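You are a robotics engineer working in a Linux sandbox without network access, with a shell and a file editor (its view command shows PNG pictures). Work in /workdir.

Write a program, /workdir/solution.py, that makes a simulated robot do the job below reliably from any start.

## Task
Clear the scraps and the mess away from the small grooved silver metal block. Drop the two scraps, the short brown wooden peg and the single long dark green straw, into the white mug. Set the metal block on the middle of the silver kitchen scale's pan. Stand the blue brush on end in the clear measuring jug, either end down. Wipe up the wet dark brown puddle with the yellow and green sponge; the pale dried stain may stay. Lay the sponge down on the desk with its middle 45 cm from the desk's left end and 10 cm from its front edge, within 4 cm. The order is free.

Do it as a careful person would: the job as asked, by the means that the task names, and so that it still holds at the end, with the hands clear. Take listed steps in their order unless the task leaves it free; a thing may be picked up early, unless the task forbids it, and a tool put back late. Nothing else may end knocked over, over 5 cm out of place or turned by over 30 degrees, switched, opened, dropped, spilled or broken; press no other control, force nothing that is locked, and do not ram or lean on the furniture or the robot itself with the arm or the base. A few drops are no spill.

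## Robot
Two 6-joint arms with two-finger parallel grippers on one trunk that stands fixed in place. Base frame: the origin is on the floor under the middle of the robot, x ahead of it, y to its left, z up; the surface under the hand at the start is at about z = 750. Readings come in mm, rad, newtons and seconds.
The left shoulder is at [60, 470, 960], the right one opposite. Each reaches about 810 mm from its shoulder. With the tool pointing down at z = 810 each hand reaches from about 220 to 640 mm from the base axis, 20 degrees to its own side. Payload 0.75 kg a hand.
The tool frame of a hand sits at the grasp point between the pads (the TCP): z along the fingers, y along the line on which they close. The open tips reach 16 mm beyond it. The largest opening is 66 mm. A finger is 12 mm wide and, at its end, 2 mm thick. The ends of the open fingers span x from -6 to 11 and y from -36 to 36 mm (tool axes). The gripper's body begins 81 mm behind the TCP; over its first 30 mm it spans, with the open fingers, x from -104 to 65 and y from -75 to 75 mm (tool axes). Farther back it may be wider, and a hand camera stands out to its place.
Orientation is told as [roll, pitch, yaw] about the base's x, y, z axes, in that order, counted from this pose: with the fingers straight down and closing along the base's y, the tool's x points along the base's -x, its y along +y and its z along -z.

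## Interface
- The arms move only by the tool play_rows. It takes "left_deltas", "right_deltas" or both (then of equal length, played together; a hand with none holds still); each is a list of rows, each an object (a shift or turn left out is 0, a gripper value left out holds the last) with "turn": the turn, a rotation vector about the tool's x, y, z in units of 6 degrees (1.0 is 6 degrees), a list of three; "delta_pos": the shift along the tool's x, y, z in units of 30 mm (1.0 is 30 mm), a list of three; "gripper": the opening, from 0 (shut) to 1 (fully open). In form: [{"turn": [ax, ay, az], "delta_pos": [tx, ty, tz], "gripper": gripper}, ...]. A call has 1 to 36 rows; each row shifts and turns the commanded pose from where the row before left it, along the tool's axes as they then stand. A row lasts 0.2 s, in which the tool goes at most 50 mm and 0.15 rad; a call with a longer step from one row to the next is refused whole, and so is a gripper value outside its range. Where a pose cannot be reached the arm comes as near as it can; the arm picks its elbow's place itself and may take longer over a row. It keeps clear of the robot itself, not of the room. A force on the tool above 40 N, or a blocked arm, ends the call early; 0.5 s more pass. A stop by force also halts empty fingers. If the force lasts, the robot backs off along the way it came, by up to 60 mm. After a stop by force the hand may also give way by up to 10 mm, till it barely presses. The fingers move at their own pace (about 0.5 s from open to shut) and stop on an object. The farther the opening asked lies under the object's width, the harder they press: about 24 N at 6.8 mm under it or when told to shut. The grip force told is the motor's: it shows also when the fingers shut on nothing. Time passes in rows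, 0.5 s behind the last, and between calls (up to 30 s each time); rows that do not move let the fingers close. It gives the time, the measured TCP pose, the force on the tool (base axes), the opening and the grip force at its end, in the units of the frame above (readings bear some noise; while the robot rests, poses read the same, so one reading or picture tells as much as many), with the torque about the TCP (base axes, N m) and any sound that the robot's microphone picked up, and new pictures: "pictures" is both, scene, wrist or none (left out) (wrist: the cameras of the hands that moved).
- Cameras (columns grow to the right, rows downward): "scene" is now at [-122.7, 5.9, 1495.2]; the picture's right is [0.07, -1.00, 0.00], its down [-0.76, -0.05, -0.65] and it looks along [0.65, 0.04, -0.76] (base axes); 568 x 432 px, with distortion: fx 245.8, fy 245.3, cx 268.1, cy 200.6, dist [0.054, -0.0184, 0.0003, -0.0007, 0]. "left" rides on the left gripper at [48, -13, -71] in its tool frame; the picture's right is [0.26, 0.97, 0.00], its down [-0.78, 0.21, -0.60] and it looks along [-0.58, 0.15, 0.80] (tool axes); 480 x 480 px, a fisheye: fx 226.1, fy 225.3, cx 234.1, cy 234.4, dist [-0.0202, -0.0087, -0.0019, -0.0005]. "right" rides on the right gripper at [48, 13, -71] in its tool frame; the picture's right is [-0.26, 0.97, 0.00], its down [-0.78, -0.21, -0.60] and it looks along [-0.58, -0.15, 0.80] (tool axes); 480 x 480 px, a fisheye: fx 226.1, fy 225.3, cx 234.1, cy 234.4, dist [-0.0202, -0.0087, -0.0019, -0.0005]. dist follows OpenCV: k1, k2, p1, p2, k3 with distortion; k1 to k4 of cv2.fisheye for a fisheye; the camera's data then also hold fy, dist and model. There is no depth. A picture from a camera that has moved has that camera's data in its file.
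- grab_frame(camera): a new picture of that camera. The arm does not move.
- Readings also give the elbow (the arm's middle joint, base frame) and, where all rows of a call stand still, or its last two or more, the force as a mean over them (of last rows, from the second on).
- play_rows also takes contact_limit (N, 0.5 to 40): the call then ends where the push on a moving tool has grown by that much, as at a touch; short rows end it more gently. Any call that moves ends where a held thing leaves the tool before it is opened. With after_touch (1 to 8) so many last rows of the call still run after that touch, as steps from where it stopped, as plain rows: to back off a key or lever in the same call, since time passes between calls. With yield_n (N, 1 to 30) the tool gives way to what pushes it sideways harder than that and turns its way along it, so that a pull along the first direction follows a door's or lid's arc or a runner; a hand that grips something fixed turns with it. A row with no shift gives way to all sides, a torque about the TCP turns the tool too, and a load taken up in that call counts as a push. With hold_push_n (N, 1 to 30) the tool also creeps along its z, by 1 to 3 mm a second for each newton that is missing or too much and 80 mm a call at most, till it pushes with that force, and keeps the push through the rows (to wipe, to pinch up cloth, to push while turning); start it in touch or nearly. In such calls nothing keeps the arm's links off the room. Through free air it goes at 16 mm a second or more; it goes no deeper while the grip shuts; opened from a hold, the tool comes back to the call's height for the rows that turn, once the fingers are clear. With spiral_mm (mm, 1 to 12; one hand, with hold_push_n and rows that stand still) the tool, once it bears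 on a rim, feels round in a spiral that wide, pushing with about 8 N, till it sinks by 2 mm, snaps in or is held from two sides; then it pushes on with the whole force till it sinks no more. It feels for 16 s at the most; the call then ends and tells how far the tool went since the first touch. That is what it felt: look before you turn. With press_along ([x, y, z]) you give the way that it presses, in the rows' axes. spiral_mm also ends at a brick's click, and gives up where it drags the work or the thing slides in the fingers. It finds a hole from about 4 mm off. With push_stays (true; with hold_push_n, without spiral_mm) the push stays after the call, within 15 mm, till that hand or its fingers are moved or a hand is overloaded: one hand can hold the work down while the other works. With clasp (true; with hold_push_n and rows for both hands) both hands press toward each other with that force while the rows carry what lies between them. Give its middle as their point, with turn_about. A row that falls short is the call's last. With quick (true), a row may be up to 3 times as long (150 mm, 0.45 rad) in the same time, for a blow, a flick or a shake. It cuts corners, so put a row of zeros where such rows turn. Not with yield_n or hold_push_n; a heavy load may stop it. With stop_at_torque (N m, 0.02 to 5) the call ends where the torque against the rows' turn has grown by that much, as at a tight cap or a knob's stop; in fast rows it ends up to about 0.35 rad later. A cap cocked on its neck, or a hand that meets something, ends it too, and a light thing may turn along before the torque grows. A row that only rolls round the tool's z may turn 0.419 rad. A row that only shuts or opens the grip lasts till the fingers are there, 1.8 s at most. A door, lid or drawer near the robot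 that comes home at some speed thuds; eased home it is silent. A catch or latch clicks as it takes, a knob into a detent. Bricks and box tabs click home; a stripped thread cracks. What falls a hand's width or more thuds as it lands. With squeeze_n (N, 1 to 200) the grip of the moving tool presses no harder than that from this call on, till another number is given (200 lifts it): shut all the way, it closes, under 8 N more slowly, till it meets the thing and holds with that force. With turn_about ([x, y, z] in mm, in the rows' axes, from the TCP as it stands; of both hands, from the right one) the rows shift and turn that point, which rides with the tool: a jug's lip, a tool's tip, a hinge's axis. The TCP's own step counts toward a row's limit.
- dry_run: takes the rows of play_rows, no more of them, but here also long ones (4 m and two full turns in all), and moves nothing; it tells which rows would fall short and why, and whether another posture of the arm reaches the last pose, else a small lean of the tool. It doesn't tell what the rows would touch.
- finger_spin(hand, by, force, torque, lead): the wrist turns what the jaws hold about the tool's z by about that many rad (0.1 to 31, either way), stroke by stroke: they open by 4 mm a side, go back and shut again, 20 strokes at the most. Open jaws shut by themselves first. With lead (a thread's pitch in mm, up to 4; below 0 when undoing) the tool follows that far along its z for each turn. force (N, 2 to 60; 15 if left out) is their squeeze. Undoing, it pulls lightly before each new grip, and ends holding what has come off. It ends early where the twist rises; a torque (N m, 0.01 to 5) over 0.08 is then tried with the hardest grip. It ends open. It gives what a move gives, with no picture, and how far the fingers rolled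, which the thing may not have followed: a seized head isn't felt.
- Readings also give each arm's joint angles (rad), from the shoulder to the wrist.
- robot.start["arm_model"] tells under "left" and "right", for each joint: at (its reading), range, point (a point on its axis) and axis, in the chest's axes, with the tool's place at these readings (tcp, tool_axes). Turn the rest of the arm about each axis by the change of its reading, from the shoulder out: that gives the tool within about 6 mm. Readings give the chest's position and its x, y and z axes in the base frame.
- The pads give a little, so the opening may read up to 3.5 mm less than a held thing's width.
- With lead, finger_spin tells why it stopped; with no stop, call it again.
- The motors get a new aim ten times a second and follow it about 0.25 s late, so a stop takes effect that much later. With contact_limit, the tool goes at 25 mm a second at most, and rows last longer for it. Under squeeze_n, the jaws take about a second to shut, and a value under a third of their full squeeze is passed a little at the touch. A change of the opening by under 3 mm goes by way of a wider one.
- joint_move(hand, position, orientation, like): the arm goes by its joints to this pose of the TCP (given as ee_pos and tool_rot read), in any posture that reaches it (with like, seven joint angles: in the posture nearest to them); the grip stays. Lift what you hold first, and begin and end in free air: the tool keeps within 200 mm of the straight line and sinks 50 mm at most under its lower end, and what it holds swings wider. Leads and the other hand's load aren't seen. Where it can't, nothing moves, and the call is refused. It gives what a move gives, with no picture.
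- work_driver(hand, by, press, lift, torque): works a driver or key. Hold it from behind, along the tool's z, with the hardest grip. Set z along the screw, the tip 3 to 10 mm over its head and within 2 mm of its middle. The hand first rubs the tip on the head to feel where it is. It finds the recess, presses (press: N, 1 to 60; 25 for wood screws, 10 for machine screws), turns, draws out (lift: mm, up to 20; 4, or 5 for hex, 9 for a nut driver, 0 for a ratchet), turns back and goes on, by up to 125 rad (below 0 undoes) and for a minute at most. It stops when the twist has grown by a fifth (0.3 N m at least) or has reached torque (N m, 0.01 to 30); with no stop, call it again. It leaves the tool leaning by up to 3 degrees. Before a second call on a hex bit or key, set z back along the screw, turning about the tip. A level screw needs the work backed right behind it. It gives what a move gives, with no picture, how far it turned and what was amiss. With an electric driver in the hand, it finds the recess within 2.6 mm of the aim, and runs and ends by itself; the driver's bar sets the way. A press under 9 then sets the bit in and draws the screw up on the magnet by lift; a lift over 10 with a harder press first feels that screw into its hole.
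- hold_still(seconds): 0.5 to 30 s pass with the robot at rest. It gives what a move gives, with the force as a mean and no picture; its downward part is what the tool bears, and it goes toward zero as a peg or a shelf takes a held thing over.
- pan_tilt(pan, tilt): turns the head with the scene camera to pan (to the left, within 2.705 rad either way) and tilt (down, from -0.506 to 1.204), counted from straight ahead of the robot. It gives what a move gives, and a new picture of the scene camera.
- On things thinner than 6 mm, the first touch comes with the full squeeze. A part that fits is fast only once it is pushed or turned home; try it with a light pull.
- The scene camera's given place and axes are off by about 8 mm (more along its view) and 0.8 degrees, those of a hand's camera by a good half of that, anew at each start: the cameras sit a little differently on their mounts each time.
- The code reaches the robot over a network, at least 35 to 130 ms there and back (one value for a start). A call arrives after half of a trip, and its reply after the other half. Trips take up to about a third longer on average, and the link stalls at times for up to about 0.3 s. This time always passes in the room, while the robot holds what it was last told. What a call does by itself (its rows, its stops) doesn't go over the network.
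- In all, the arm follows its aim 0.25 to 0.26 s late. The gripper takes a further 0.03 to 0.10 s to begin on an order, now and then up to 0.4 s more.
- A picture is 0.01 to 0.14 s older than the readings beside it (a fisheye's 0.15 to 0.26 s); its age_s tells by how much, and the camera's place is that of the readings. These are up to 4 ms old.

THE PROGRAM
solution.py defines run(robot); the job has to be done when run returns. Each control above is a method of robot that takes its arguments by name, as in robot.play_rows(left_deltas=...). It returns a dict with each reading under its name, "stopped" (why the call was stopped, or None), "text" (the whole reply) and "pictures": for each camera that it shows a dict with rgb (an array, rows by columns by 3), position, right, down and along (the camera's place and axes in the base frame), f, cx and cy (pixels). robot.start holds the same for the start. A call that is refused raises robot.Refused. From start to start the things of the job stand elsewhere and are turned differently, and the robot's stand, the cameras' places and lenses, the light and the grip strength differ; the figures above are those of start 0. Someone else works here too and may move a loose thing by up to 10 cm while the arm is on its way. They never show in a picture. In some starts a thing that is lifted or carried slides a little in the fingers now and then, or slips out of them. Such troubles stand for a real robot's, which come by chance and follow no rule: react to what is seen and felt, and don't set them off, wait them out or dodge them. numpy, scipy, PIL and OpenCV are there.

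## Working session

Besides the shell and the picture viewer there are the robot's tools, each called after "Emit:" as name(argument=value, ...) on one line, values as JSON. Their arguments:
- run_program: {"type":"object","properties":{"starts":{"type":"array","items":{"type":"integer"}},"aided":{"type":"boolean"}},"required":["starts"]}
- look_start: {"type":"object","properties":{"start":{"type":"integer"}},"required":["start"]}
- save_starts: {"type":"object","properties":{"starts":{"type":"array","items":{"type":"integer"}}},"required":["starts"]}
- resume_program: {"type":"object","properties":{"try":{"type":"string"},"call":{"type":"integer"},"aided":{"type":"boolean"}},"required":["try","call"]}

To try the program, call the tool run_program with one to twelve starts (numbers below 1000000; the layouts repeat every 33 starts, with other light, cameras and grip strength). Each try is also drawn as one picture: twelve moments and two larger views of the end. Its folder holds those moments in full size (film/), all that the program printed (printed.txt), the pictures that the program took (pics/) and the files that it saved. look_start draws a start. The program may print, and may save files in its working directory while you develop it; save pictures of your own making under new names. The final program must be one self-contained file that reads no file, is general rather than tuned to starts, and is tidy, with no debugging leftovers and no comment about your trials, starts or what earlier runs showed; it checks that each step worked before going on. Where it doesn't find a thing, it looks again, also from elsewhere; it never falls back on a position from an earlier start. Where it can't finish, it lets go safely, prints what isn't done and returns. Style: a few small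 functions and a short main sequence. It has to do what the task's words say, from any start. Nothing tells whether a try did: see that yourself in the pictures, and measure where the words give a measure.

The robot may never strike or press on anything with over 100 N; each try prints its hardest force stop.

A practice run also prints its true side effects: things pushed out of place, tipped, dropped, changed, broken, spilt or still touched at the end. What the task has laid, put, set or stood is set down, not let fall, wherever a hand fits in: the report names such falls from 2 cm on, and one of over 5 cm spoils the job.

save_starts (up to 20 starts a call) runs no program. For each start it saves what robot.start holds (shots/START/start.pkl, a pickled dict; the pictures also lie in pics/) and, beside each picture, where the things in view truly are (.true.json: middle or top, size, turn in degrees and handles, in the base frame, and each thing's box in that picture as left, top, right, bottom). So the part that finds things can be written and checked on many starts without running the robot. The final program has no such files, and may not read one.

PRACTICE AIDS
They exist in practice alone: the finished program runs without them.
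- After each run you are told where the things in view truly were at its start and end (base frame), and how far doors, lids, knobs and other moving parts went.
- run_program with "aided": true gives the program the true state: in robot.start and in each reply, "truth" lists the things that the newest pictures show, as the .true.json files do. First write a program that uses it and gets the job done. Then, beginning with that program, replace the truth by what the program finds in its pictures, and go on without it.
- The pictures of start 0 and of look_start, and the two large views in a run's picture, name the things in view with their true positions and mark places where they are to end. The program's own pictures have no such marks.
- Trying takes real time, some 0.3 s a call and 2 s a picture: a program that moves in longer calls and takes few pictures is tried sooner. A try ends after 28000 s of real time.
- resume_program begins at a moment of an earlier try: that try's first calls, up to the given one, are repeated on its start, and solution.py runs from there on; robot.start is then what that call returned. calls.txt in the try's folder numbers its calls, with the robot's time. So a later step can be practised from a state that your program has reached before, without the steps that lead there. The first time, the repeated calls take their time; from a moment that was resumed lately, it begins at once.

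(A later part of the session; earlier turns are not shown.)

Emit:
run_program(starts=[16,22,3,8])

```text
start 16: the program ran to its end; ended at 781 s after 342 calls; force stops 0; side effects: sponge was laid on the spill, not wiped over it; picture: runs/021_start16/film.png
truly, at the start (base frame, mm): dowel middle [364.0, 75.0, 754.0], turned -90.0 degrees; mug middle [419.0, 350.0, 797.0], turned -5.0 degrees; long drinking straw middle [319.0, 268.0, 753.0], turned 20.0 degrees; aluminium offcut middle [407.0, 132.0, 760.0], turned -147.0 degrees; kitchen scale pan top [398.0, -60.0, 768.0], turned -90.0 degrees; dish brush middle [240.0, 110.0, 770.0], turned -90.0 degrees; measuring jug middle [533.0, 150.0, 822.0], turned 75.0 degrees; sponge middle [424.0, 510.0, 766.0]; desk front strip top [340.0, -400.0, 750.0], turned -90.0 degrees; dial middle [540.0, 300.0, 798.0], turned to 0.0 degrees (shut 0.0, open 355.0); kitchen timer middle [540.0, 300.0, 767.0], turned -90.0 degrees
truly, at the end (base frame, mm): mug middle [419.0, 350.0, 797.0], turned -5.0 degrees; aluminium offcut middle [397.0, -48.0, 778.0], turned -122.0 degrees; kitchen scale pan top [398.0, -60.0, 768.0], turned -90.0 degrees; dish brush middle [506.0, 87.0, 872.0], turned 87.0 degrees; measuring jug middle [532.0, 139.0, 822.0], turned 66.0 degrees; sponge middle [424.0, 507.0, 783.0]; desk front strip top [340.0, -400.0, 750.0], turned -90.0 degrees; alt key middle [522.0, -365.0, 770.0], slid to -0.0 (shut 0.0, open 3.0); function key middle [514.0, -342.0, 770.0], slid to -0.0 (shut 0.0, open 3.0); control key middle [505.0, -318.0, 770.0], slid to -0.0 (shut 0.0, open 3.0); computer mouse middle [510.0, -595.0, 769.0], turned -174.0 degrees; space key middle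 [548.0, -438.0, 770.0], slid to -0.0 (shut 0.0, open 3.0); letter z key middle [536.0, -347.0, 771.0], slid to -0.0 (shut 0.0, open 3.0); letter x key middle [542.0, -365.0, 771.0], slid to -0.0 (shut 0.0, open 3.0); shift key middle [525.0, -318.0, 771.0], slid to -0.0 (shut 0.0, open 3.0); letter c key middle [548.0, -383.0, 771.0], slid to -0.0 (shut 0.0, open 3.0)
truly, parts that move: dial turns from 0 (shut) to 355 (open) degrees: 0 at the start, 0 to 0 on the way, 0 at the end; alt key slides from 0 (shut) to 3 (open) mm: -0 at the start, -0 to -0 on the way, -0 at the end; function key slides from 0 (shut) to 3 (open) mm: -0 at the start, -0 to -0 on the way, -0 at the end; control key slides from 0 (shut) to 3 (open) mm: -0 at the start, -0 to -0 on the way, -0 at the end; space key slides from 0 (shut) to 3 (open) mm: -0 at the start, -0 to -0 on the way, -0 at the end; letter z key slides from 0 (shut) to 3 (open) mm: -0 at the start, -0 to -0 on the way, -0 at the end; letter x key slides from 0 (shut) to 3 (open) mm: -0 at the start, -0 to -0 on the way, -0 at the end; kitchen scale tare button slides from 0 (shut) to 2 (open) mm: -0 at the start, -0 to -0 on the way, -0 at the end
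#19 the left hand's camera does not show the thing where it was
#163 the fingers missed the sponge
#179 the left hand's camera does not show the thing where it was
#192 the left hand's camera does not show the thing where it was
#204 the left hand's camera does not show the thing where it was
#216 the left hand's camera does not show the thing where it was
#228 the left hand's camera does not show the thing where it was
#240 the left hand's camera does not show the thing where it was
#252 the left hand's camera does not show the thing where it was
#304 the left hand's camera does not show the thing where it was
#316 the left hand's camera does not show the thing where it was
#328 the left hand's camera does not show the thing where it was
#340 the left hand's camera does not show the thing where it was
#342 Not done: the puddle is not wiped up; the sponge is not in its place

start 22: the program ran to its end; ended at 599 s after 322 calls; force stops 0; side effects: none; picture: runs/021_start22/film.png
truly, at the start (base frame, mm): dowel middle [364.0, 75.0, 754.0], turned -90.0 degrees; mug middle [446.0, 315.0, 797.0], turned -101.0 degrees; long drinking straw middle [319.0, 268.0, 753.0], turned 20.0 degrees; aluminium offcut middle [368.0, 159.0, 760.0], turned -31.0 degrees; kitchen scale pan top [398.0, -60.0, 768.0], turned -90.0 degrees; dish brush middle [240.0, 110.0, 770.0], turned -90.0 degrees; measuring jug middle [528.0, 150.0, 822.0], turned -3.0 degrees; sponge middle [454.0, 433.0, 766.0]; desk front strip top [340.0, -400.0, 750.0], turned -90.0 degrees; dial middle [540.0, 300.0, 798.0], turned to 0.0 degrees (shut 0.0, open 355.0); kitchen timer middle [540.0, 300.0, 767.0], turned -90.0 degrees
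truly, at the end (base frame, mm): mug middle [446.0, 315.0, 797.0], turned -101.0 degrees; aluminium offcut middle [399.0, -57.0, 778.0], turned 51.0 degrees; kitchen scale pan top [398.0, -60.0, 768.0], turned -90.0 degrees; dish brush middle [502.0, 118.0, 872.0], turned 56.0 degrees; measuring jug middle [528.0, 150.0, 822.0], turned -3.0 degrees; sponge middle [302.0, 106.0, 766.0]; desk front strip top [340.0, -400.0, 750.0], turned -90.0 degrees; alt key middle [522.0, -365.0, 770.0], slid to -0.0 (shut 0.0, open 3.0); function key middle [514.0, -342.0, 770.0], slid to -0.0 (shut 0.0, open 3.0); control key middle [505.0, -318.0, 770.0], slid to -0.0 (shut 0.0, open 3.0); computer mouse middle [510.0, -595.0, 769.0], turned -174.0 degrees; space key middle [548.0, -438.0, 770.0], slid to -0.0 (shut 0.0, open 3.0); letter z key middle [536.0, -347.0, 771.0], slid to -0.0 (shut 0.0, open 3.0); letter x key middle [542.0, -365.0, 771.0], slid to -0.0 (shut 0.0, open 3.0); shift key middle [525.0, -318.0, 771.0], slid to -0.0 (shut 0.0, open 3.0); letter c key middle [548.0, -383.0, 771.0], slid to -0.0 (shut 0.0, open 3.0)
truly, parts that move: dial turns from 0 (shut) to 355 (open) degrees: 0 at the start, 0 to 0 on the way, 0 at the end; alt key slides from 0 (shut) to 3 (open) mm: -0 at the start, -0 to -0 on the way, -0 at the end; function key slides from 0 (shut) to 3 (open) mm: -0 at the start, -0 to -0 on the way, -0 at the end; control key slides from 0 (shut) to 3 (open) mm: -0 at the start, -0 to -0 on the way, -0 at the end; space key slides from 0 (shut) to 3 (open) mm: -0 at the start, -0 to -0 on the way, -0 at the end; letter z key slides from 0 (shut) to 3 (open) mm: -0 at the start, -0 to -0 on the way, -0 at the end; letter x key slides from 0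 (shut) to 3 (open) mm: -0 at the start, -0 to -0 on the way, -0 at the end; kitchen scale tare button slides from 0 (shut) to 2 (open) mm: -0 at the start, -0 to -0 on the way, -0 at the end
#236 the brush does not get over the jug
#279 the brush does not get over the jug
#322 All done.

start 3: the program ran to its end; ended at 426 s after 227 calls; force stops 0; side effects: none; picture: runs/021_start3/film.png
truly, at the start (base frame, mm): dowel middle [414.0, -25.0, 754.0], turned -90.0 degrees; mug middle [484.0, 216.0, 797.0], turned -85.0 degrees; long drinking straw middle [369.0, 168.0, 753.0], turned 20.0 degrees; aluminium offcut middle [425.0, 39.0, 760.0], turned -160.0 degrees; kitchen scale pan top [448.0, -160.0, 768.0], turned -90.0 degrees; dish brush middle [290.0, 10.0, 770.0], turned -90.0 degrees; measuring jug middle [603.0, 72.0, 822.0], turned -177.0 degrees; sponge middle [437.0, 352.0, 766.0]; desk front strip top [390.0, -500.0, 750.0], turned -90.0 degrees; kitchen scale tare button middle [344.0, -215.0, 769.0], slid to -0.0 (shut 0.0, open 2.0); kitchen scale middle [430.0, -160.0, 759.0], turned -90.0 degrees; dial middle [590.0, 200.0, 798.0], turned to 0.0 degrees (shut 0.0, open 355.0)
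truly, at the end (base frame, mm): mug middle [484.0, 216.0, 797.0], turned -85.0 degrees; aluminium offcut middle [451.0, -152.0, 778.0], turned 36.0 degrees; kitchen scale pan top [448.0, -160.0, 768.0], turned -90.0 degrees; dish brush middle [595.0, 94.0, 865.0], turned -7.0 degrees; measuring jug middle [603.0, 72.0, 822.0], turned -177.0 degrees; sponge middle [367.0, -6.0, 766.0]; desk front strip top [390.0, -500.0, 750.0], turned -90.0 degrees; kitchen scale tare button middle [344.0, -215.0, 769.0], slid to -0.0 (shut 0.0, open 2.0); control key middle [555.0, -418.0, 770.0], slid to -0.0 (shut 0.0, open 3.0); function key middle [564.0, -443.0, 770.0], slid to -0.0 (shut 0.0, open 3.0); alt key middle [572.0, -465.0, 770.0], slid to -0.0 (shut 0.0, open 3.0); shift key middle [575.0, -418.0, 771.0], slid to -0.0 (shut 0.0, open 3.0)
truly, parts that move: kitchen scale tare button slides from 0 (shut) to 2 (open) mm: -0 at the start, -0 to -0 on the way, -0 at the end; dial turns from 0 (shut) to 355 (open) degrees: 0 at the start, 0 to 0 on the way, 0 at the end; control key slides from 0 (shut) to 3 (open) mm: -0 at the start, -0 to -0 on the way, -0 at the end; function key slides from 0 (shut) to 3 (open) mm: -0 at the start, -0 to -0 on the way, -0 at the end; alt key slides from 0 (shut) to 3 (open) mm: -0 at the start, -0 to -0 on the way, -0 at the end; shift key slides from 0 (shut) to 3 (open) mm: -0 at the start, -0 to -0 on the way, -0 at the end; top desk pedestal drawer slides from 0 (shut) to 455 (open) mm: 0 at the start, 0 to 0 on the way, 0 at the end; letter z key slides from 0 (shut) to 3 (open) mm: -0 at the start, -0 to -0 on the way, -0 at the end
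#16 the right hand's camera does not show the thing where it was
#227 All done.

start 8: the program ran to its end; ended at 1053 s after 381 calls; force stops 1, the hardest at 40 N; side effects: sponge was laid on the spill, not wiped over it; picture: runs/021_start8/film.png
truly, at the start (base frame, mm): dowel middle [364.0, 25.0, 754.0], turned -90.0 degrees; mug middle [425.0, 244.0, 797.0], turned -177.0 degrees; long drinking straw middle [319.0, 218.0, 753.0], turned 20.0 degrees; aluminium offcut middle [363.0, 77.0, 760.0], turned -146.0 degrees; kitchen scale pan top [398.0, -110.0, 768.0], turned -90.0 degrees; dish brush middle [240.0, 60.0, 770.0], turned -90.0 degrees; measuring jug middle [493.0, 91.0, 822.0], turned -106.0 degrees; sponge middle [488.0, 364.0, 766.0]; desk front strip top [340.0, -450.0, 750.0], turned -90.0 degrees; kitchen scale tare button middle [294.0, -165.0, 769.0], slid to -0.0 (shut 0.0, open 2.0); kitchen scale middle [380.0, -110.0, 759.0], turned -90.0 degrees; dial middle [540.0, 250.0, 798.0], turned to 0.0 degrees (shut 0.0, open 355.0); kitchen timer middle [540.0, 250.0, 767.0], turned -90.0 degrees
truly, at the end (base frame, mm): dowel middle [442.0, 233.0, 762.0], turned -117.0 degrees; mug middle [425.0, 244.0, 797.0], turned -177.0 degrees; long drinking straw middle [447.0, 227.0, 814.0], turned 71.0 degrees; aluminium offcut middle [395.0, -100.0, 778.0], turned 44.0 degrees; kitchen scale pan top [398.0, -110.0, 768.0], turned -90.0 degrees; dish brush middle [500.0, 144.0, 865.0], turned -114.0 degrees; measuring jug middle [482.0, 88.0, 822.0], turned -104.0 degrees; sponge middle [480.0, 368.0, 783.0]; desk front strip top [340.0, -450.0, 750.0], turned -90.0 degrees; control key middle [505.0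, -368.0, 770.0], slid to -0.0 (shut 0.0, open 3.0); function key middle [514.0, -393.0, 770.0], slid to -0.0 (shut 0.0, open 3.0); alt key middle [522.0, -415.0, 770.0], slid to -0.0 (shut 0.0, open 3.0); shift key middle [525.0, -368.0, 771.0], slid to -0.0 (shut 0.0, open 3.0); kitchen scale tare button middle [294.0, -165.0, 769.0], slid to -0.0 (shut 0.0, open 2.0); letter z key middle [536.0, -397.0, 771.0], slid to -0.0 (shut 0.0, open 3.0); letter x key middle [542.0, -415.0, 771.0], slid to -0.0 (shut 0.0, open 3.0)
truly, parts that move: kitchen scale tare button slides from 0 (shut) to 2 (open) mm: -0 at the start, -0 to -0 on the way, -0 at the end; dial turns from 0 (shut) to 355 (open) degrees: 0 at the start, 0 to 0 on the way, 0 at the end; control key slides from 0 (shut) to 3 (open) mm: -0 at the start, -0 to -0 on the way, -0 at the end; function key slides from 0 (shut) to 3 (open) mm: -0 at the start, -0 to -0 on the way, -0 at the end; alt key slides from 0 (shut) to 3 (open) mm: -0 at the start, -0 to -0 on the way, -0 at the end; shift key slides from 0 (shut) to 3 (open) mm: -0 at the start, -0 to -0 on the way, -0 at the end; letter z key slides from 0 (shut) to 3 (open) mm: -0 at the start, -0 to -0 on the way, -0 at the end; letter x key slides from 0 (shut) to 3 (open) mm: -0 at the start, -0 to -0 on the way, -0 at the end
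#32 the right arm was stopped in row 32 (right hand): the force on the tool passed its limit at 40 N (the readings are from after the stop); the commanded pose is now the measured one
#194 the fingers missed the sponge
#208 the sponge is nowhere to be seen
#220 the sponge is nowhere to be seen
#232 the sponge is nowhere to be seen
#244 the sponge is nowhere to be seen
#256 the sponge is nowhere to be seen
#268 the sponge is nowhere to be seen
#280 the sponge is nowhere to be seen
#324 the left hand's camera does not show the thing where it was
#331 the left hand's camera does not show the thing where it was
#344 the sponge is nowhere to be seen
#356 the sponge is nowhere to be seen
#368 the sponge is nowhere to be seen
#380 the sponge is nowhere to be seen
#381 Not done: the straw is not in the mug; the puddle is not wiped up; the sponge is not in its place
```

```bash
cd /workdir; ls; wc -l src/*.py; cat src/a_head.py; cat src/b_see.py
```

```text
__pycache__
dev
pics
runs
shots
solution.py
src
src_v1
src_v2
src_v3
start0
view
   51 src/a_head.py
  326 src/b_see.py
  250 src/c_move.py
  476 src/d_job.py
 1103 total
"""Tidies the desk: scraps into the mug, block onto the scale, puddle wiped, sponge laid down, brush into the jug.

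The head camera finds the things and checks each result; a hand's own camera guides the last
centimetres.  Lengths are in mm and angles in degrees, in the base frame, unless told otherwise.
"""
from collections import namedtuple
from copy import copy
from functools import partial

import cv2
import numpy as np
from scipy import ndimage
from scipy.spatial.transform import Rotation

DESK = 750.0
RIM = 94.0  # the mug's height
UP = np.array([0.0, 0.0, 1.0])
WORK_AREA = ((190, 720), (-330, 590))


def ramp(value, low, high):
    """0 at low, 1 at high, and straight in between."""
    return np.clip((value - low) / (high - low), 0, 1)


def heading(angle):
    return np.array([np.cos(np.radians(angle)), np.sin(np.radians(angle)), 0.0])


def bearing(vector):
    return np.degrees(np.arctan2(vector[1], vector[0]))


def wrap(angle, period=360):
    return (angle + period / 2) % period - period / 2


def gap(a, b):
    """The level distance of two points."""
    return np.hypot(a[0] - b[0], a[1] - b[1])


def turn_about_z(angle):
    return Rotation.from_euler("z", angle, degrees=True).as_matrix()


def grid(*axes):
    """Every combination of the given values, one a row."""
    return np.stack(np.meshgrid(*axes, indexing="ij"), -1).reshape(-1, len(axes)).astype(float)


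# ---------------------------------------------------------------- seeing

CLIPPED = 245


class View:
    """A picture with its camera, and maps that tell how each pixel's colour differs from the desk's."""

    def __init__(self, picture):
        self.camera = picture
        self.position = np.array(picture["position"], float)
        self.axes = np.array([picture[axis] for axis in ("right", "down", "along")], float)
        self.close = picture["model"] == "fisheye"
        logs = np.log(picture["rgb"].astype(np.float32) + 10)
        red, green, blue = np.moveaxis(logs - self.desk_colour(logs), -1, 0)
        clipped = (picture["rgb"] > CLIPPED) & (picture["rgb"][..., 2:] < 225)
        red, green = (np.where(clipped[..., i], np.maximum(part, blue), part) for i, part in enumerate((red, green)))
        cool, light, leafy = blue - red, (red + green + blue) / 3, green - (red + blue) / 2
        lit = ramp(light, -1.1, -0.7)
        self.maps = {
            "light": light,
            "cool": cool,
            "wood": ramp(cool, 0.4, 0.1) * ramp(leafy, 0.25, 0.15) * lit,
            "grey": ramp(cool, 0.05, 0.45) * ramp(cool, 1.0, 0.8) * ramp(leafy, 0.25, 0.15) * lit,
            "green": ramp(green - red, 0.2, 0.8) * ramp(leafy, 0.05, 0.2),
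            "blue": ramp(cool, 0.55, 1.15) * ramp(leafy, 0.15, 0.05) * ramp(blue, -1.0, -0.6),
            "yellow": ramp(leafy, 0.12, 0.28) * ramp(green - red, -0.04, 0.04) * ramp(red, -0.6, -0.4),
            "wet": ramp(red - green, 0.2, 0.4) * ramp(cool, -0.2, -0.5) * ramp(light, -0.3, -0.5) * ramp(red, -1.35, -1.05),
            "haze": ramp(cool, 0.01, 0.12) * ramp(cool, 0.32, 0.24) * lit,
            "dark": ramp(red, 0, -1.6),
            "brown": 0.2 - light,
            "shine": ramp(blue, -0.6, 0.5),
        }

    def desk_colour(self, logs):
        """The wood's usual brightness, with the hue that it has where it is not overexposed."""
        points = grid(np.arange(270, 650, 8), np.arange(-300, 450, 8), [DESK])
        colours = np.stack([self.sample(logs[..., i], points) for i in range(3)], -1)
        colours = colours[colours[:, 0] > np.percentile(colours[:, 0], 97) - 0.6]
        warmth = colours[:, 0] - colours[:, 2]
        wood = colours[abs(warmth - np.percentile(warmth, 75)) < 0.12]
        plain = wood[wood[:, 0] <= max(np.log(CLIPPED + 10), np.percentile(wood[:, 0], 15))]
        return (np.median(plain - plain[:, 2:], 0) + np.median(wood[:, 2])).astype(np.float32)

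    def told_in(self, origin, axes):
        """The same view, with the camera's place told in another frame."""
        view = copy(self)
        view.position, view.axes = (self.position - origin) @ axes, self.axes @ axes
        return view

    def project(self, points):
        """The pixel columns and rows of points."""
        x, y, z = np.moveaxis((points - self.position) @ self.axes.T, -1, 0).astype(np.float32)
        k = [float(value) for value in self.camera["dist"]]
        radius = np.hypot(x, y) + 1e-6
        if self.close:
            angle = np.arctan2(radius, z)
            a2 = np.minimum(angle, 1.4) ** 2
            scale = angle * (1 + a2 * (k[0] + a2 * (k[1] + a2 * (k[2] + a2 * k[3])))) / radius
        else:
            z = np.maximum(z, 1)
            a2 = np.minimum(radius / z, 1.6) ** 2
            scale = (1 + a2 * (k[0] + a2 * (k[1] + a2 * k[4]))) / z
        return self.camera["cx"] + self.camera["f"] * scale * x, self.camera["cy"] + self.camera["fy"] * scale * y

    def sample(self, image, points):
        """The values of an image, or of the map of that name, where points show in it."""
        image = self.maps[image] if isinstance(image, str) else image
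        columns, rows = self.project(points)
        return ndimage.map_coordinates(image, [rows, columns], order=1, mode="constant")


Found = namedtuple("Found", "at angle score")
Model = namedtuple("Model", "height step turn period hint score least")


def circle(radius, z=0.0, count=24):
    return np.array([radius * heading(angle) + z * UP for angle in np.arange(count) * 360 / count])


def outline(length, width, margins, corner=8.0, count=5):
    """Points along a rectangle's four sides, so far outside it as each of the margins tells."""
    along, across = (np.linspace(corner - size / 2, size / 2 - corner, count) for size in (length, width))
    margins = np.array(margins, float)
    return np.vstack([grid(along, side * (width / 2 + margins), [0]) for side in (1, -1)]
                     + [grid(side * (length / 2 + margins), across, [0]) for side in (1, -1)])


def blob(cue, radius):
    """A quick hint for where a thing may be: much of the cue in a disc."""
    return lambda probe: probe(cue, np.vstack([circle(radius, count=8), circle(radius / 2, count=5)])).mean(-1)


def speck(cue, inner, outer):
    """A quick hint for where a small thing may be: more of the cue in a disc than in most of a ring around."""
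    return lambda probe: blob(cue, inner)(probe) - np.sort(probe(cue, circle(outer, count=12)), -1)[:, 8]


def edge_contrast(probe, cue, length, width, corner):
    margins = np.array([1.0, 3.0, 6.0])
    return (probe(cue, outline(length, width, -margins, corner)).mean(-1)
            - probe(cue, outline(length, width, margins, corner)).mean(-1))


def ridge(probe, cue, length, width, count):
    """How well a rod of that size stands out, along all its length and no farther."""
    def relief(along, across=0):
        middle = sum(probe(cue, grid(along, [across + y], [0])) for y in (-width / 3, 0, width / 3)) / 3
        return middle - np.maximum(*(probe(cue, grid(along, [across + y], [0])) for y in (-width / 2 - 5, width / 2 + 5)))
    body = np.sort(relief(np.linspace(2 - length / 2, length / 2 - 2, count)), -1)
    strength = np.maximum((body.mean(-1) + body[:, count // 4]) / 2, 1e-3)
    beyond = [np.maximum(relief(side * (length / 2 + np.array([3, 7, 14])), across), 0).mean(-1)
              for side in (1, -1) for across in (-5, 0, 5)]
    return np.sqrt(strength) * ramp(np.max(beyond, 0) / strength, 0.7, 0)


def straw_score(probe):
    return ridge(probe, "dark", 123, 5, 20) * ramp(probe("dark", grid(np.linspace(-55, 55, 6), [-12, 12], [0])).mean(-1), 0.6, 0.3)


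def peg_score(probe):
    """A short brown rod; unlike a shadow at a thing's foot, it has the bare desk's hue on both sides."""
    rod = grid([-16, -8, 0, 8, 16], [-2, 0, 2], [0])
    brown = ramp(probe("cool", rod).mean(-1), 0.1, -0.1) * ramp(probe("dark", rod).mean(-1), 0.8, 0.3)
    desk = probe("wood", outline(49, 9, [10], 0, 4)).mean(-1)
    tint = np.maximum(*(abs(probe("cool", grid([-20, -7, 7, 20], [y], [0])).mean(-1)) for y in (-13, 13)))
    return ridge(probe, "brown", 49, 8, 12) * brown * ramp(desk, 0.6, 0.85) * (1 - 0.4 * ramp(tint, 0.05, 0.13))


def fourfold(*points):
    return np.vstack([np.array([(x, y, 0) for x, y in points]) @ turn_about_z(angle).T for angle in (0, 90, 180, 270)])


METAL = fourfold((6, 6), (10, 10), (14, 14), (17, 17), (17.3, 11), (11, 17.3), (3.5, 3.5))
GROOVES = fourfold((10, 0), (12, 4), (12, -4), (15, 0))


def groove_score(probe):
    """The block's cut face: a bright cross with arrow heads, and dark grooves between its arms."""
    return probe("shine", METAL).mean(-1) - probe("shine", GROOVES).mean(-1)


def block_score(probe):
    pattern = groove_score(probe)
    grey = probe("grey", METAL).mean(-1) - probe("grey", outline(38, 38, [12], -4, 4)).mean(-1)
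    return np.minimum(pattern + 0.1, 2 * grey) + 0.3 * (pattern + grey)


def sponge_score(probe):
    """Green side up or, failing that, yellow side up."""
    return np.maximum(edge_contrast(probe, "green", 90, 60, 9),
                      edge_contrast(probe, "yellow", 90, 60, 9) * ramp(blob("yellow", 25)(probe), 0.5, 0.8))


def sponge_hint(probe):
    return blob("green", 25)(probe) + blob("yellow", 25)(probe)


def scale_score(probe):
    return edge_contrast(probe, "grey", 220, 170, 18) * ramp(blob("grey", 70)(probe), 0, 0.5)


def brush_contrast(probe, inside, outside):
    """The origin is the middle of the brush; its head lies toward +x, and higher than the handle's end."""
    def blue(points):
        return probe("blue", np.c_[points[:, :2], np.interp(points[:, 0], [-125, -65, 20, 100], [-10, -7, 2, 11])]).mean(-1)
    return blue(inside) - blue(outside)


def handle_score(probe):
    along = [-105, -85, -65, -45, -25]
    return brush_contrast(probe, np.vstack([grid(along, [-8, -4, 4, 8]), grid([-123, -120, -116], [-3, 3])]),
                          np.vstack([grid(along, [-17, -13, 13, 17]), grid([-127, -131, -138], [-3, 3])]))


def brush_score(probe):
    neck = brush_contrast(probe, grid([10, 40, 70], [-3, 3]), grid([10, 40, 65], [-16, 16]))
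    head = brush_contrast(probe, circle(15, count=10) + [102, 0, 0], circle(28, count=10)[np.arange(-3, 4)] + [102, 0, 0])
    return (handle_score(probe) + neck + head) / 3


def mug_score(probe):
    """The rim: a white ring that is brighter than the inner wall, on a white body."""
    white = probe("grey", np.vstack([circle(36, count=12), circle(24, -45, 8), circle(24, -85, 8)])).mean(-1)
    inward = np.clip(probe("light", circle(37)) - probe("light", circle(30)), -0.2, 0.25).mean(-1)
    outward = np.clip(probe("shine", circle(37)) - probe("shine", circle(43)), -0.3, 0.3).mean(-1)
    return (inward + outward) * white ** 2


def ring_score(probe):
    """The mug's white rim, from close by."""
    return (probe("grey", np.vstack([circle(38), circle(36)])) - probe("grey", np.vstack([circle(40), circle(43)]))).mean(-1)


def rim_score(probe):
    """The mug from right above: the rim around a dark bottom."""
    return ring_score(probe) * ramp(probe("dark", circle(15, -85, 8)).mean(-1), 0.2, 0.6)


def jug_score(probe):
    """The outline of the clear cone, inside which the desk looks a little grey."""
    def contrast(inner, outer):
        return (probe("haze", inner, facing=True) - probe("haze", outer, facing=True)).mean(-1)

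    def flank(side, margins):
        return np.array([(0, side * (47 + 0.09 * z + margin), z) for z in np.linspace(5, 110, 8) for margin in margins])

    def foot(margins):
        return np.array([(48 + margin) * heading(angle) for angle in np.linspace(120, 240, 7) for margin in margins])
    parts = np.array([contrast(flank(side, [-3, -7]), flank(side, [3, 7])) for side in (1, -1)]
                     + [contrast(foot([-4, -9]), foot([4, 9]))])
    return (2 * parts.mean(0) + parts.min(0)) / 3 * ramp(blob("haze", 35)(probe), 0.2, 0.6)


def standing_score(probe):
    """The brush as it leans in the jug, toward +x; the origin is the middle of the jug."""
    return probe("blue", np.linspace([-20, 0, 30], [72, 0, 205], 16)).mean(-1)


def corner_score(probe):
    """The desk's front edge and its left end, from the corner where they meet."""
    def edges(margins):
        return grid(margins, np.linspace(-30, -520, 24), [0]), grid(np.linspace(30, 400, 18), np.negative(margins), [0])
    contrasts = np.array([(probe("wood", inner) - probe("wood", outer)).mean(-1)
                          for inner, outer in zip(edges([2, 6, 12]), edges([-2, -6, -12]))])
    return (contrasts.mean(0) + contrasts.min(0)) / 2


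def corner_hint(probe):
    return (probe("wood", grid([15], [-100, -200, -300], [0])) - probe("wood", grid([-15], [-100, -200, -300], [0]))
            + probe("wood", grid([80, 160, 240], [-25], [0])) - probe("wood", grid([80, 160, 240], [25], [0]))).mean(-1)


def tips_score(probe):
    """The open fingers' dark tips, in the tool's frame: their inner edges and the edges that slope away."""
    margins = np.array([0.4, 1.0, 2.0])

    def edges(side, margins):
        sloping = grid(margins, [36, 39, 42], [0])
        sloping[:, 0] += 9 - 0.32 * (sloping[:, 1] - 33)
        return [points * [1, side, 1] for points in (grid([1, 3, 5], 33 - margins, [0]), sloping)]
    contrasts = np.array([(probe("dark", inner) - probe("dark", outer)).mean(-1) for side in (1, -1)
                          for inner, outer in zip(edges(side, -margins), edges(side, margins))])
    return (contrasts.mean(0) + contrasts.min(0)) / 2


MODELS = {
    "straw": Model(3, 3, 4, 180, speck("dark", 1, 11), straw_score, 0.4),
    "peg": Model(5, 3, 10, 180, speck("brown", 2, 13), peg_score, 0.33),
    "block": Model(20, 2.5, 10, 90, speck("grey", 14, 38), block_score, 0.63),
    "sponge": Model(32, 5, 12, 180, sponge_hint, sponge_score, 0.15),
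    "brush": Model(25, 5, 4, 360, blob("blue", 6), brush_score, 0.35),
    "scale": Model(18, 6, 6, 180, blob("grey", 75), scale_score, 0.2),
    "mug": Model(RIM, 3, 0, 0, blob("grey", 36), mug_score, 0.06),
    "jug": Model(0, 4, 0, 0, blob("haze", 35), jug_score, 0.2),
    "desk's corner": Model(0, 6, 2, 24, corner_hint, corner_score, 0.3),
}
BLOCK_ON_PAN = Model(20, 2.5, 10, 90, None, groove_score, 0.2)
BRUSH_HANDLE = Model(25, 4, 5, 60, None, handle_score, 0.35)
BRUSH_IN_JUG = Model(0, 5, 8, 360, None, standing_score, 0.4)
MUG_FROM_ABOVE = Model(RIM, 2.5, 0, 0, None, rim_score, 0.25)
MUG_FROM_CLOSE = Model(RIM, 2, 0, 0, None, ring_score, 0.2)
OPEN_TIPS = Model(0, 1, 0, 0, None, tips_score, 0.4)


def hanging_brush(spine):
    """A model of the brush's neck and head, from points along them, the last of which is the head's end."""
    beyond = spine[-1] + np.outer([8, 16], (spine[-1] - spine[0]) / np.linalg.norm(spine[-1] - spine[0]))

    def score(probe):
        body = probe("blue", spine) - np.maximum(*(probe("blue", spine + [0, side, 0]) for side in (16, -16)))
        return (body.mean(-1) + body[:, -3:].mean(-1)) / 2 - probe("blue", beyond).mean(-1) / 2
    return Model(0, 3, 0, 0, None, score, 0.25)


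def rate(view, score, poses):
    """A score at each pose (x, y, z, angle); it probes the view's maps at points of the thing's own frame."""
    def probe(cue, points, facing=False):
        away = poses[:, :2] - view.position[:2]
        angle = (np.arctan2(away[:, 1], away[:, 0]) if facing else np.radians(poses[:, 3]))[:, None]
        x, y, z = np.asarray(points, float).T
        turned = np.broadcast_arrays(x * np.cos(angle) - y * np.sin(angle), x * np.sin(angle) + y * np.cos(angle), z)
        return view.sample(cue, poses[:, None, :3] + np.stack(turned, -1))
    return score(probe)


def refine(view, model, pose, depth):
    """Climbs to the best pose near the given one; depth is the first step along the line of sight."""
    steps = np.arange(-2, 3)
    for shrink in (1, 0.6, 0.35, 0.2, 0.1):
        sight = (pose[:3] - view.position) / (pose[2] - view.position[2])
        shifts = steps * model.step / 2
        moves = shrink * grid(shifts, shifts, [0], np.unique(steps * model.turn / 3), np.unique(steps * depth))
        poses = pose + moves[:, :4] + np.outer(moves[:, 4], [*sight, 0])
        scores = rate(view, model.score, poses)
        pose = poses[scores.argmax()]
    return Found(pose[:3] - model.height * UP, pose[3], scores.max())


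def find(view, model, near=None, radius=130, angle=0, depth=0):
    """Where the thing stands, on the desk or around near and level with it; None if it shows nowhere."""
    area = WORK_AREA if near is None else [(near[i] - radius, near[i] + radius) for i in (0, 1)]
    level = DESK if near is None else near[2]
    places = grid(*(np.arange(*span, model.step) for span in area), [level + model.height], [angle])
    turns = np.arange(-model.period / 2, model.period / 2, model.turn) if model.period else [0]
    if model.hint:
        places = places[np.argsort(-rate(view, model.hint, places))[:30000 // len(turns)]]
    poses = np.vstack([places + [0, 0, 0, turn] for turn in turns])
    scores = rate(view, model.score, poses)
    best = []
    for _ in range(3):
        pose = poses[scores.argmax()]
        best.append(refine(view, model, pose, depth))
        scores[np.hypot(*(poses[:, :2] - pose[:2]).T) < 20] = -1
    found = max(best, key=lambda candidate: candidate.score)
    return found if found.score >= model.least else None


def wet_places(view):
    """The points of the desk, 3 mm apart, that lie in wet patches larger than a drop."""
    xs, ys = np.arange(WORK_AREA[0][0], 620, 3), np.arange(*WORK_AREA[1], 3)
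    places = grid(xs, ys, [DESK])
    patches = ndimage.label(view.sample("wet", places).reshape(len(xs), len(ys)) > 0.5)[0].ravel()
    return places[(patches > 0) & (np.bincount(patches)[patches] >= 8)]
```

```bash
cd /workdir; cat src/c_move.py
```

```text
# ---------------------------------------------------------------- moving
# A pose is (x, y, z, angle, lean): the fingers close across the heading angle, and lean toward it.

OPEN = 66.0
FULL_SQUEEZE = 200
NOTHING = np.zeros((0, 3))
Plan = namedtuple("Plan", "merit poses detail")


class Setback(Exception):
    """A step did not go as it should."""


def tool_axes(pose):
    return Rotation.from_euler("ZY", [pose[3], -pose[4]], degrees=True).as_matrix() @ np.diag([-1.0, 1.0, -1.0])


def pose_with(point, place, angle, lean):
    """The pose that brings a point of the tool's frame to a place."""
    return np.array([*(place - tool_axes([0, 0, 0, angle, lean]) @ point), angle, lean])


def shifted(pose, shift):
    return np.array(pose, float) + [*shift, 0, 0]


def raised(pose, height):
    return shifted(pose, height * UP)


def subdivided(poses, shift, turn):
    """Poses along the lines from the first pose through the others, at most that shift and that turn apart."""
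    way = []
    for start, end in zip(poses, poses[1:]):
        count = max(np.linalg.norm((end - start)[:3]) / shift, np.linalg.norm((end - start)[3:]) / turn, 1)
        way += list(np.linspace(start, end, int(np.ceil(count)) + 1)[1:])
    return way


def hand_points(opening):
    """Points on the fingers, their rail, the two cameras and the wrist, in the tool's frame."""
    fingers = [(x, side * (opening / 2 + thick), z) for side in (1, -1)
               for z, thick, ends in ((16, 3, (-5, 10)), (0, 11, (-11, 13)), (-25, 21, (-18, 17)), (-55, 28, (-26, 20)))
               for x in ends]
    return np.vstack([fingers, grid([-35, 28], [-75, -50, -25, 0, 25, 50, 75], [-77]), grid([-104, -70], [-22, 22], [-81, -125]),
                      grid([65], [-28, 0, 28], [-64, -90]), circle(50, -130, 8), circle(45, -200, 8)])


OPEN_HAND = hand_points(OPEN)


def clearance(pose, points, posts):
    """How far points of the tool's frame keep from upright posts, each (x, y, radius, top)."""
    points = pose[:3] + points @ tool_axes(pose).T
    beside = np.linalg.norm(points[:, None, :2] - posts[:, :2], axis=-1) - posts[:, 2]
    return np.maximum(beside, points[:, None, 2] - posts[:, 3]).min()


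class Arm:
    """One arm. Its soft joints trail their aim, so the aim is taken up anew wherever the hand has come down to rest."""
    LINK, HAND, REACH, SWIVEL = 303.0, 200.0, 592.0, 163.0
    STAND_FRONT, STAND_TOP = 162.0, 878.0

    def __init__(self, robot, side):
        self.robot, self.side = robot, side
        self.shoulder = np.add(robot.start["chest position"], robot.start["arm_model"][side]["point"][1])
        self.rest = np.array([250, 600 if side == "left" else -450, 1080, 0, 0], float)
        self.mount, self.mount_score = None, 0
        self.offsets = []
        self.load, self.picked_at = NOTHING, None
        self.read(robot.start)
        self.aim_where_it_is()

    def read(self, reply):
        self.position = np.array(reply[self.side + "_ee_pos"], float)
        self.axes = Rotation.from_euler("xyz", reply[self.side + "_tool_rot"]).as_matrix() @ np.diag([-1.0, 1.0, -1.0])
        self.opening = reply[self.side + "_grip_width"]
        self.squeeze = reply[self.side + "_grip_force"]

    def holds(self):
        return len(self.load) > 0 and self.opening > 2 and self.squeeze > 1.5

    def offset(self):
        """From a place as the head camera tells it to the same place as this arm reads it, learnt at each grasp."""
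        return np.array([*np.median(self.offsets or [[0, 0]], 0), 0])

    def aim_where_it_is(self):
        angle = bearing(self.axes[:, 1]) - 90
        lean = np.degrees(np.arctan2(self.axes[:, 2] @ heading(angle), -self.axes[2, 2]))
        self.aim, self.aim_axes = self.unwound([*self.position, angle, lean]), self.axes

    def to_wrist(self, pose):
        return pose[:3] - self.HAND * tool_axes(pose)[:, 2] - self.shoulder

    def swivel(self, pose):
        """How far the hand is turned from the way that the arm points."""
        return wrap(pose[3] - bearing(self.to_wrist(pose)))

    def unwound(self, pose):
        """The same pose, with its angle within half a turn of the way that the arm points."""
        pose = np.array(pose, float)
        pose[3] = bearing(self.to_wrist(pose)) + self.swivel(pose)
        return pose

    def within_reach(self, pose):
        """The nearest pose that neither overstretches nor overwinds the arm, and is clear of the robot's stand."""
        wrist = self.to_wrist(pose)
        waist = bearing(wrist)
        excess = np.hypot(*wrist[:2]) - np.sqrt(self.REACH ** 2 - wrist[2] ** 2)
        pose = shifted(pose, -max(excess, 0) * heading(waist))
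        pose[3] = np.clip(pose[3], waist - self.SWIVEL, waist + self.SWIVEL)
        x, _, z = (pose[:3] + OPEN_HAND @ tool_axes(pose).T).T
        pose[0] += np.max(self.STAND_FRONT - x - np.maximum(z - self.STAND_TOP, 0), initial=0)
        return pose

    def strain(self, pose):
        """0 for an easy pose, more near the arm's limits or with the wrist stretched out, and infinite beyond them."""
        wrist = self.to_wrist(pose)
        distance, waist = np.linalg.norm(wrist), bearing(wrist)
        if not 170 < distance < self.REACH - 4 or abs(self.swivel(pose)) > self.SWIVEL - 8:
            return np.inf
        slope = np.arcsin(wrist[2] / distance) - np.arccos(distance / 2 / self.LINK)
        forearm, fingers = np.cos(slope) * heading(waist) + np.sin(slope) * UP, tool_axes(pose)[:, 2]
        bend = np.degrees(np.arccos(forearm @ fingers))
        hinge = np.cross(forearm, fingers)
        twist = np.degrees(np.arctan2(np.linalg.norm(np.cross(hinge, heading(waist + 90))), hinge @ heading(waist + 90)))
        if not 14 < bend < 118 or twist > 140:
            return np.inf
        cramp = gap(self.within_reach(self.unwound(pose)), pose)
        return 12 * ramp(distance, 550, self.REACH) + 12 * ramp(bend, 26, 14) + 8 * ramp(twist, 90, 140) + cramp

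    def choose(self, options, shape, posts):
        """Of options, each (cost, poses, detail), the one that is easiest and leaves most room, as a plan."""
        def plan(cost, poses, detail):
            cost += max(self.strain(pose) for pose in poses)
            room = min(clearance(pose, shape, posts) for pose in poses) if np.isfinite(cost) else 0
            return Plan(min(room, 30) + 2 * min(room, 10) - cost, poses, detail)
        return max((plan(*option) for option in options), key=lambda candidate: candidate.merit)

    def within_limits(self, plan):
        if not np.isfinite(plan.merit):
            raise Setback(f"the {self.side} arm does not reach that far")
        return plan

    def way(self, poses, step):
        """Poses along the lines from the first pose through the others, in steps that the arm can follow."""
        return subdivided(poses[:1] + [self.within_reach(pose) for pose in subdivided(poses, step, 6)], 45, 8)

    def play(self, rows, **options):
        """Tells whether the arm got through all the rows. A soft thing that gives way is at times reported as lost."""
        try:
            reply = self.robot.play_rows(**{self.side + "_deltas": rows}, **options)
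        except self.robot.Refused as refusal:
            reply = {**self.robot.hold_still(seconds=0.5), "stopped": f"refused a move: {refusal}"}
        self.read(reply)
        short = "out of reach" in reply["text"]
        if short or reply["stopped"]:
            self.aim_where_it_is()
        if reply["stopped"] and not ("left the tool" in reply["stopped"] and self.holds()):
            raise Setback(f"the {self.side} arm was {reply['stopped']}")
        return not (short or reply["stopped"])

    def row_to(self, pose):
        turn = Rotation.from_matrix(self.aim_axes.T @ tool_axes(pose)).as_rotvec(degrees=True)
        shift = (pose - self.aim)[:3] @ self.aim_axes
        self.aim, self.aim_axes = pose, tool_axes(pose)
        return {"turn": list(turn / 6), "delta_pos": list(shift / 30)}

    def follow(self, way, **options):
        return all(self.play([self.row_to(pose) for pose in way[first:first + 36]], **options)
                   for first in range(0, len(way), 36))

    def go(self, pose, step=30):
        """Goes to a pose in a straight line; where the arm falls short on the way, it goes on from there."""
        pose = self.unwound(pose)
        for near_enough in (1, 12, 12):
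            if np.linalg.norm(pose - self.aim) < near_enough or self.follow(self.way([self.aim, pose], step)):
                return
        raise Setback(f"the {self.side} arm does not get to its aim")

    def ease(self, pose):
        """Goes down slowly, which is when friction is least fickle."""
        self.go(pose, step=14)
        self.aim = np.array([*self.position, *self.aim[3:]])

    def settle(self, pose):
        self.go(raised(pose, max(self.aim[2] - pose[2], 28)))
        self.ease(pose)

    def press(self, force, way):
        """Follows the way while the hand sinks till it pushes down with that force."""
        self.follow(way, hold_push_n=force, press_along=list(-UP @ self.aim_axes))
        self.aim = np.array([*self.position, *self.aim[3:]])

    def touch_down(self, force):
        for _ in range(8):
            height = self.position[2]
            self.press(force, [self.aim] * 10)
            if height - self.position[2] < 1.5 * force:
                return
        raise Setback(f"the {self.side} hand feels nothing under it")

    def rise(self, height):
        """Takes the push off the hand and lifts it by so little, step by step, as friction holds it back at first."""
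        top = self.position[2] + height
        self.go(raised(self.aim, height + 4), step=8)
        for _ in range(10):
            if self.position[2] < top - 1.5:
                self.go(raised(self.aim, top - self.position[2]), step=8)
        self.aim = np.array([*self.position, *self.aim[3:]])

    def grip(self, opening, squeeze=FULL_SQUEEZE):
        any(self.play([{"gripper": opening / OPEN}, {}, {}], squeeze_n=squeeze) for _ in range(3))

    def release(self, opening=OPEN):
        self.load = NOTHING
        self.grip(opening)

    def look(self):
        """The hand camera's view. Where the open finger tips show well, they tell how the camera sits on its mount."""
        view = View(self.robot.grab_frame(camera=self.side)["pictures"][self.side])
        in_tool = view.told_in(self.position, self.axes)
        tips = find(in_tool, OPEN_TIPS, (0, 0, 16), 9, depth=1.5) if self.opening > OPEN - 1 else None
        if tips and tips.score > self.mount_score:
            self.mount, self.mount_score = in_tool.position - tips.at + 16 * UP, tips.score
        if self.mount_score:
            view.position = self.position + self.axes @ self.mount
        return view

    def shape(self):
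        return np.vstack([hand_points(self.opening), self.load])

    def travel(self, pose, posts):
        """Rises as far as the things in the way need, and goes over to the pose or to above it."""
        pose, shape, posts = self.unwound(pose), self.shape(), np.vstack([posts, [0, 0, 2000, DESK + 25]])
        for height in np.arange(DESK, 1250, 20):
            start, end = (raised(corner, max(height - corner[2], 0)) for corner in (self.aim, pose))
            if all(clearance(passing, shape, posts) > 55 for passing in [start] + self.way([start, end], 20)):
                break
        self.go(start, step=20)
        self.go(end)

    def unfold(self):
        """Goes to the rest pose by the joints, which frees an arm that has wound itself up."""
        joints = self.robot.start[self.side + "_joint angles"]
        try:
            self.read(self.robot.joint_move(hand=self.side, position=list(self.rest[:3]), orientation=[0, 0, 0], like=joints))
        except self.robot.Refused as refusal:
            raise Setback(f"the {self.side} arm does not get back: {refusal}") from refusal
        self.aim_where_it_is()
```

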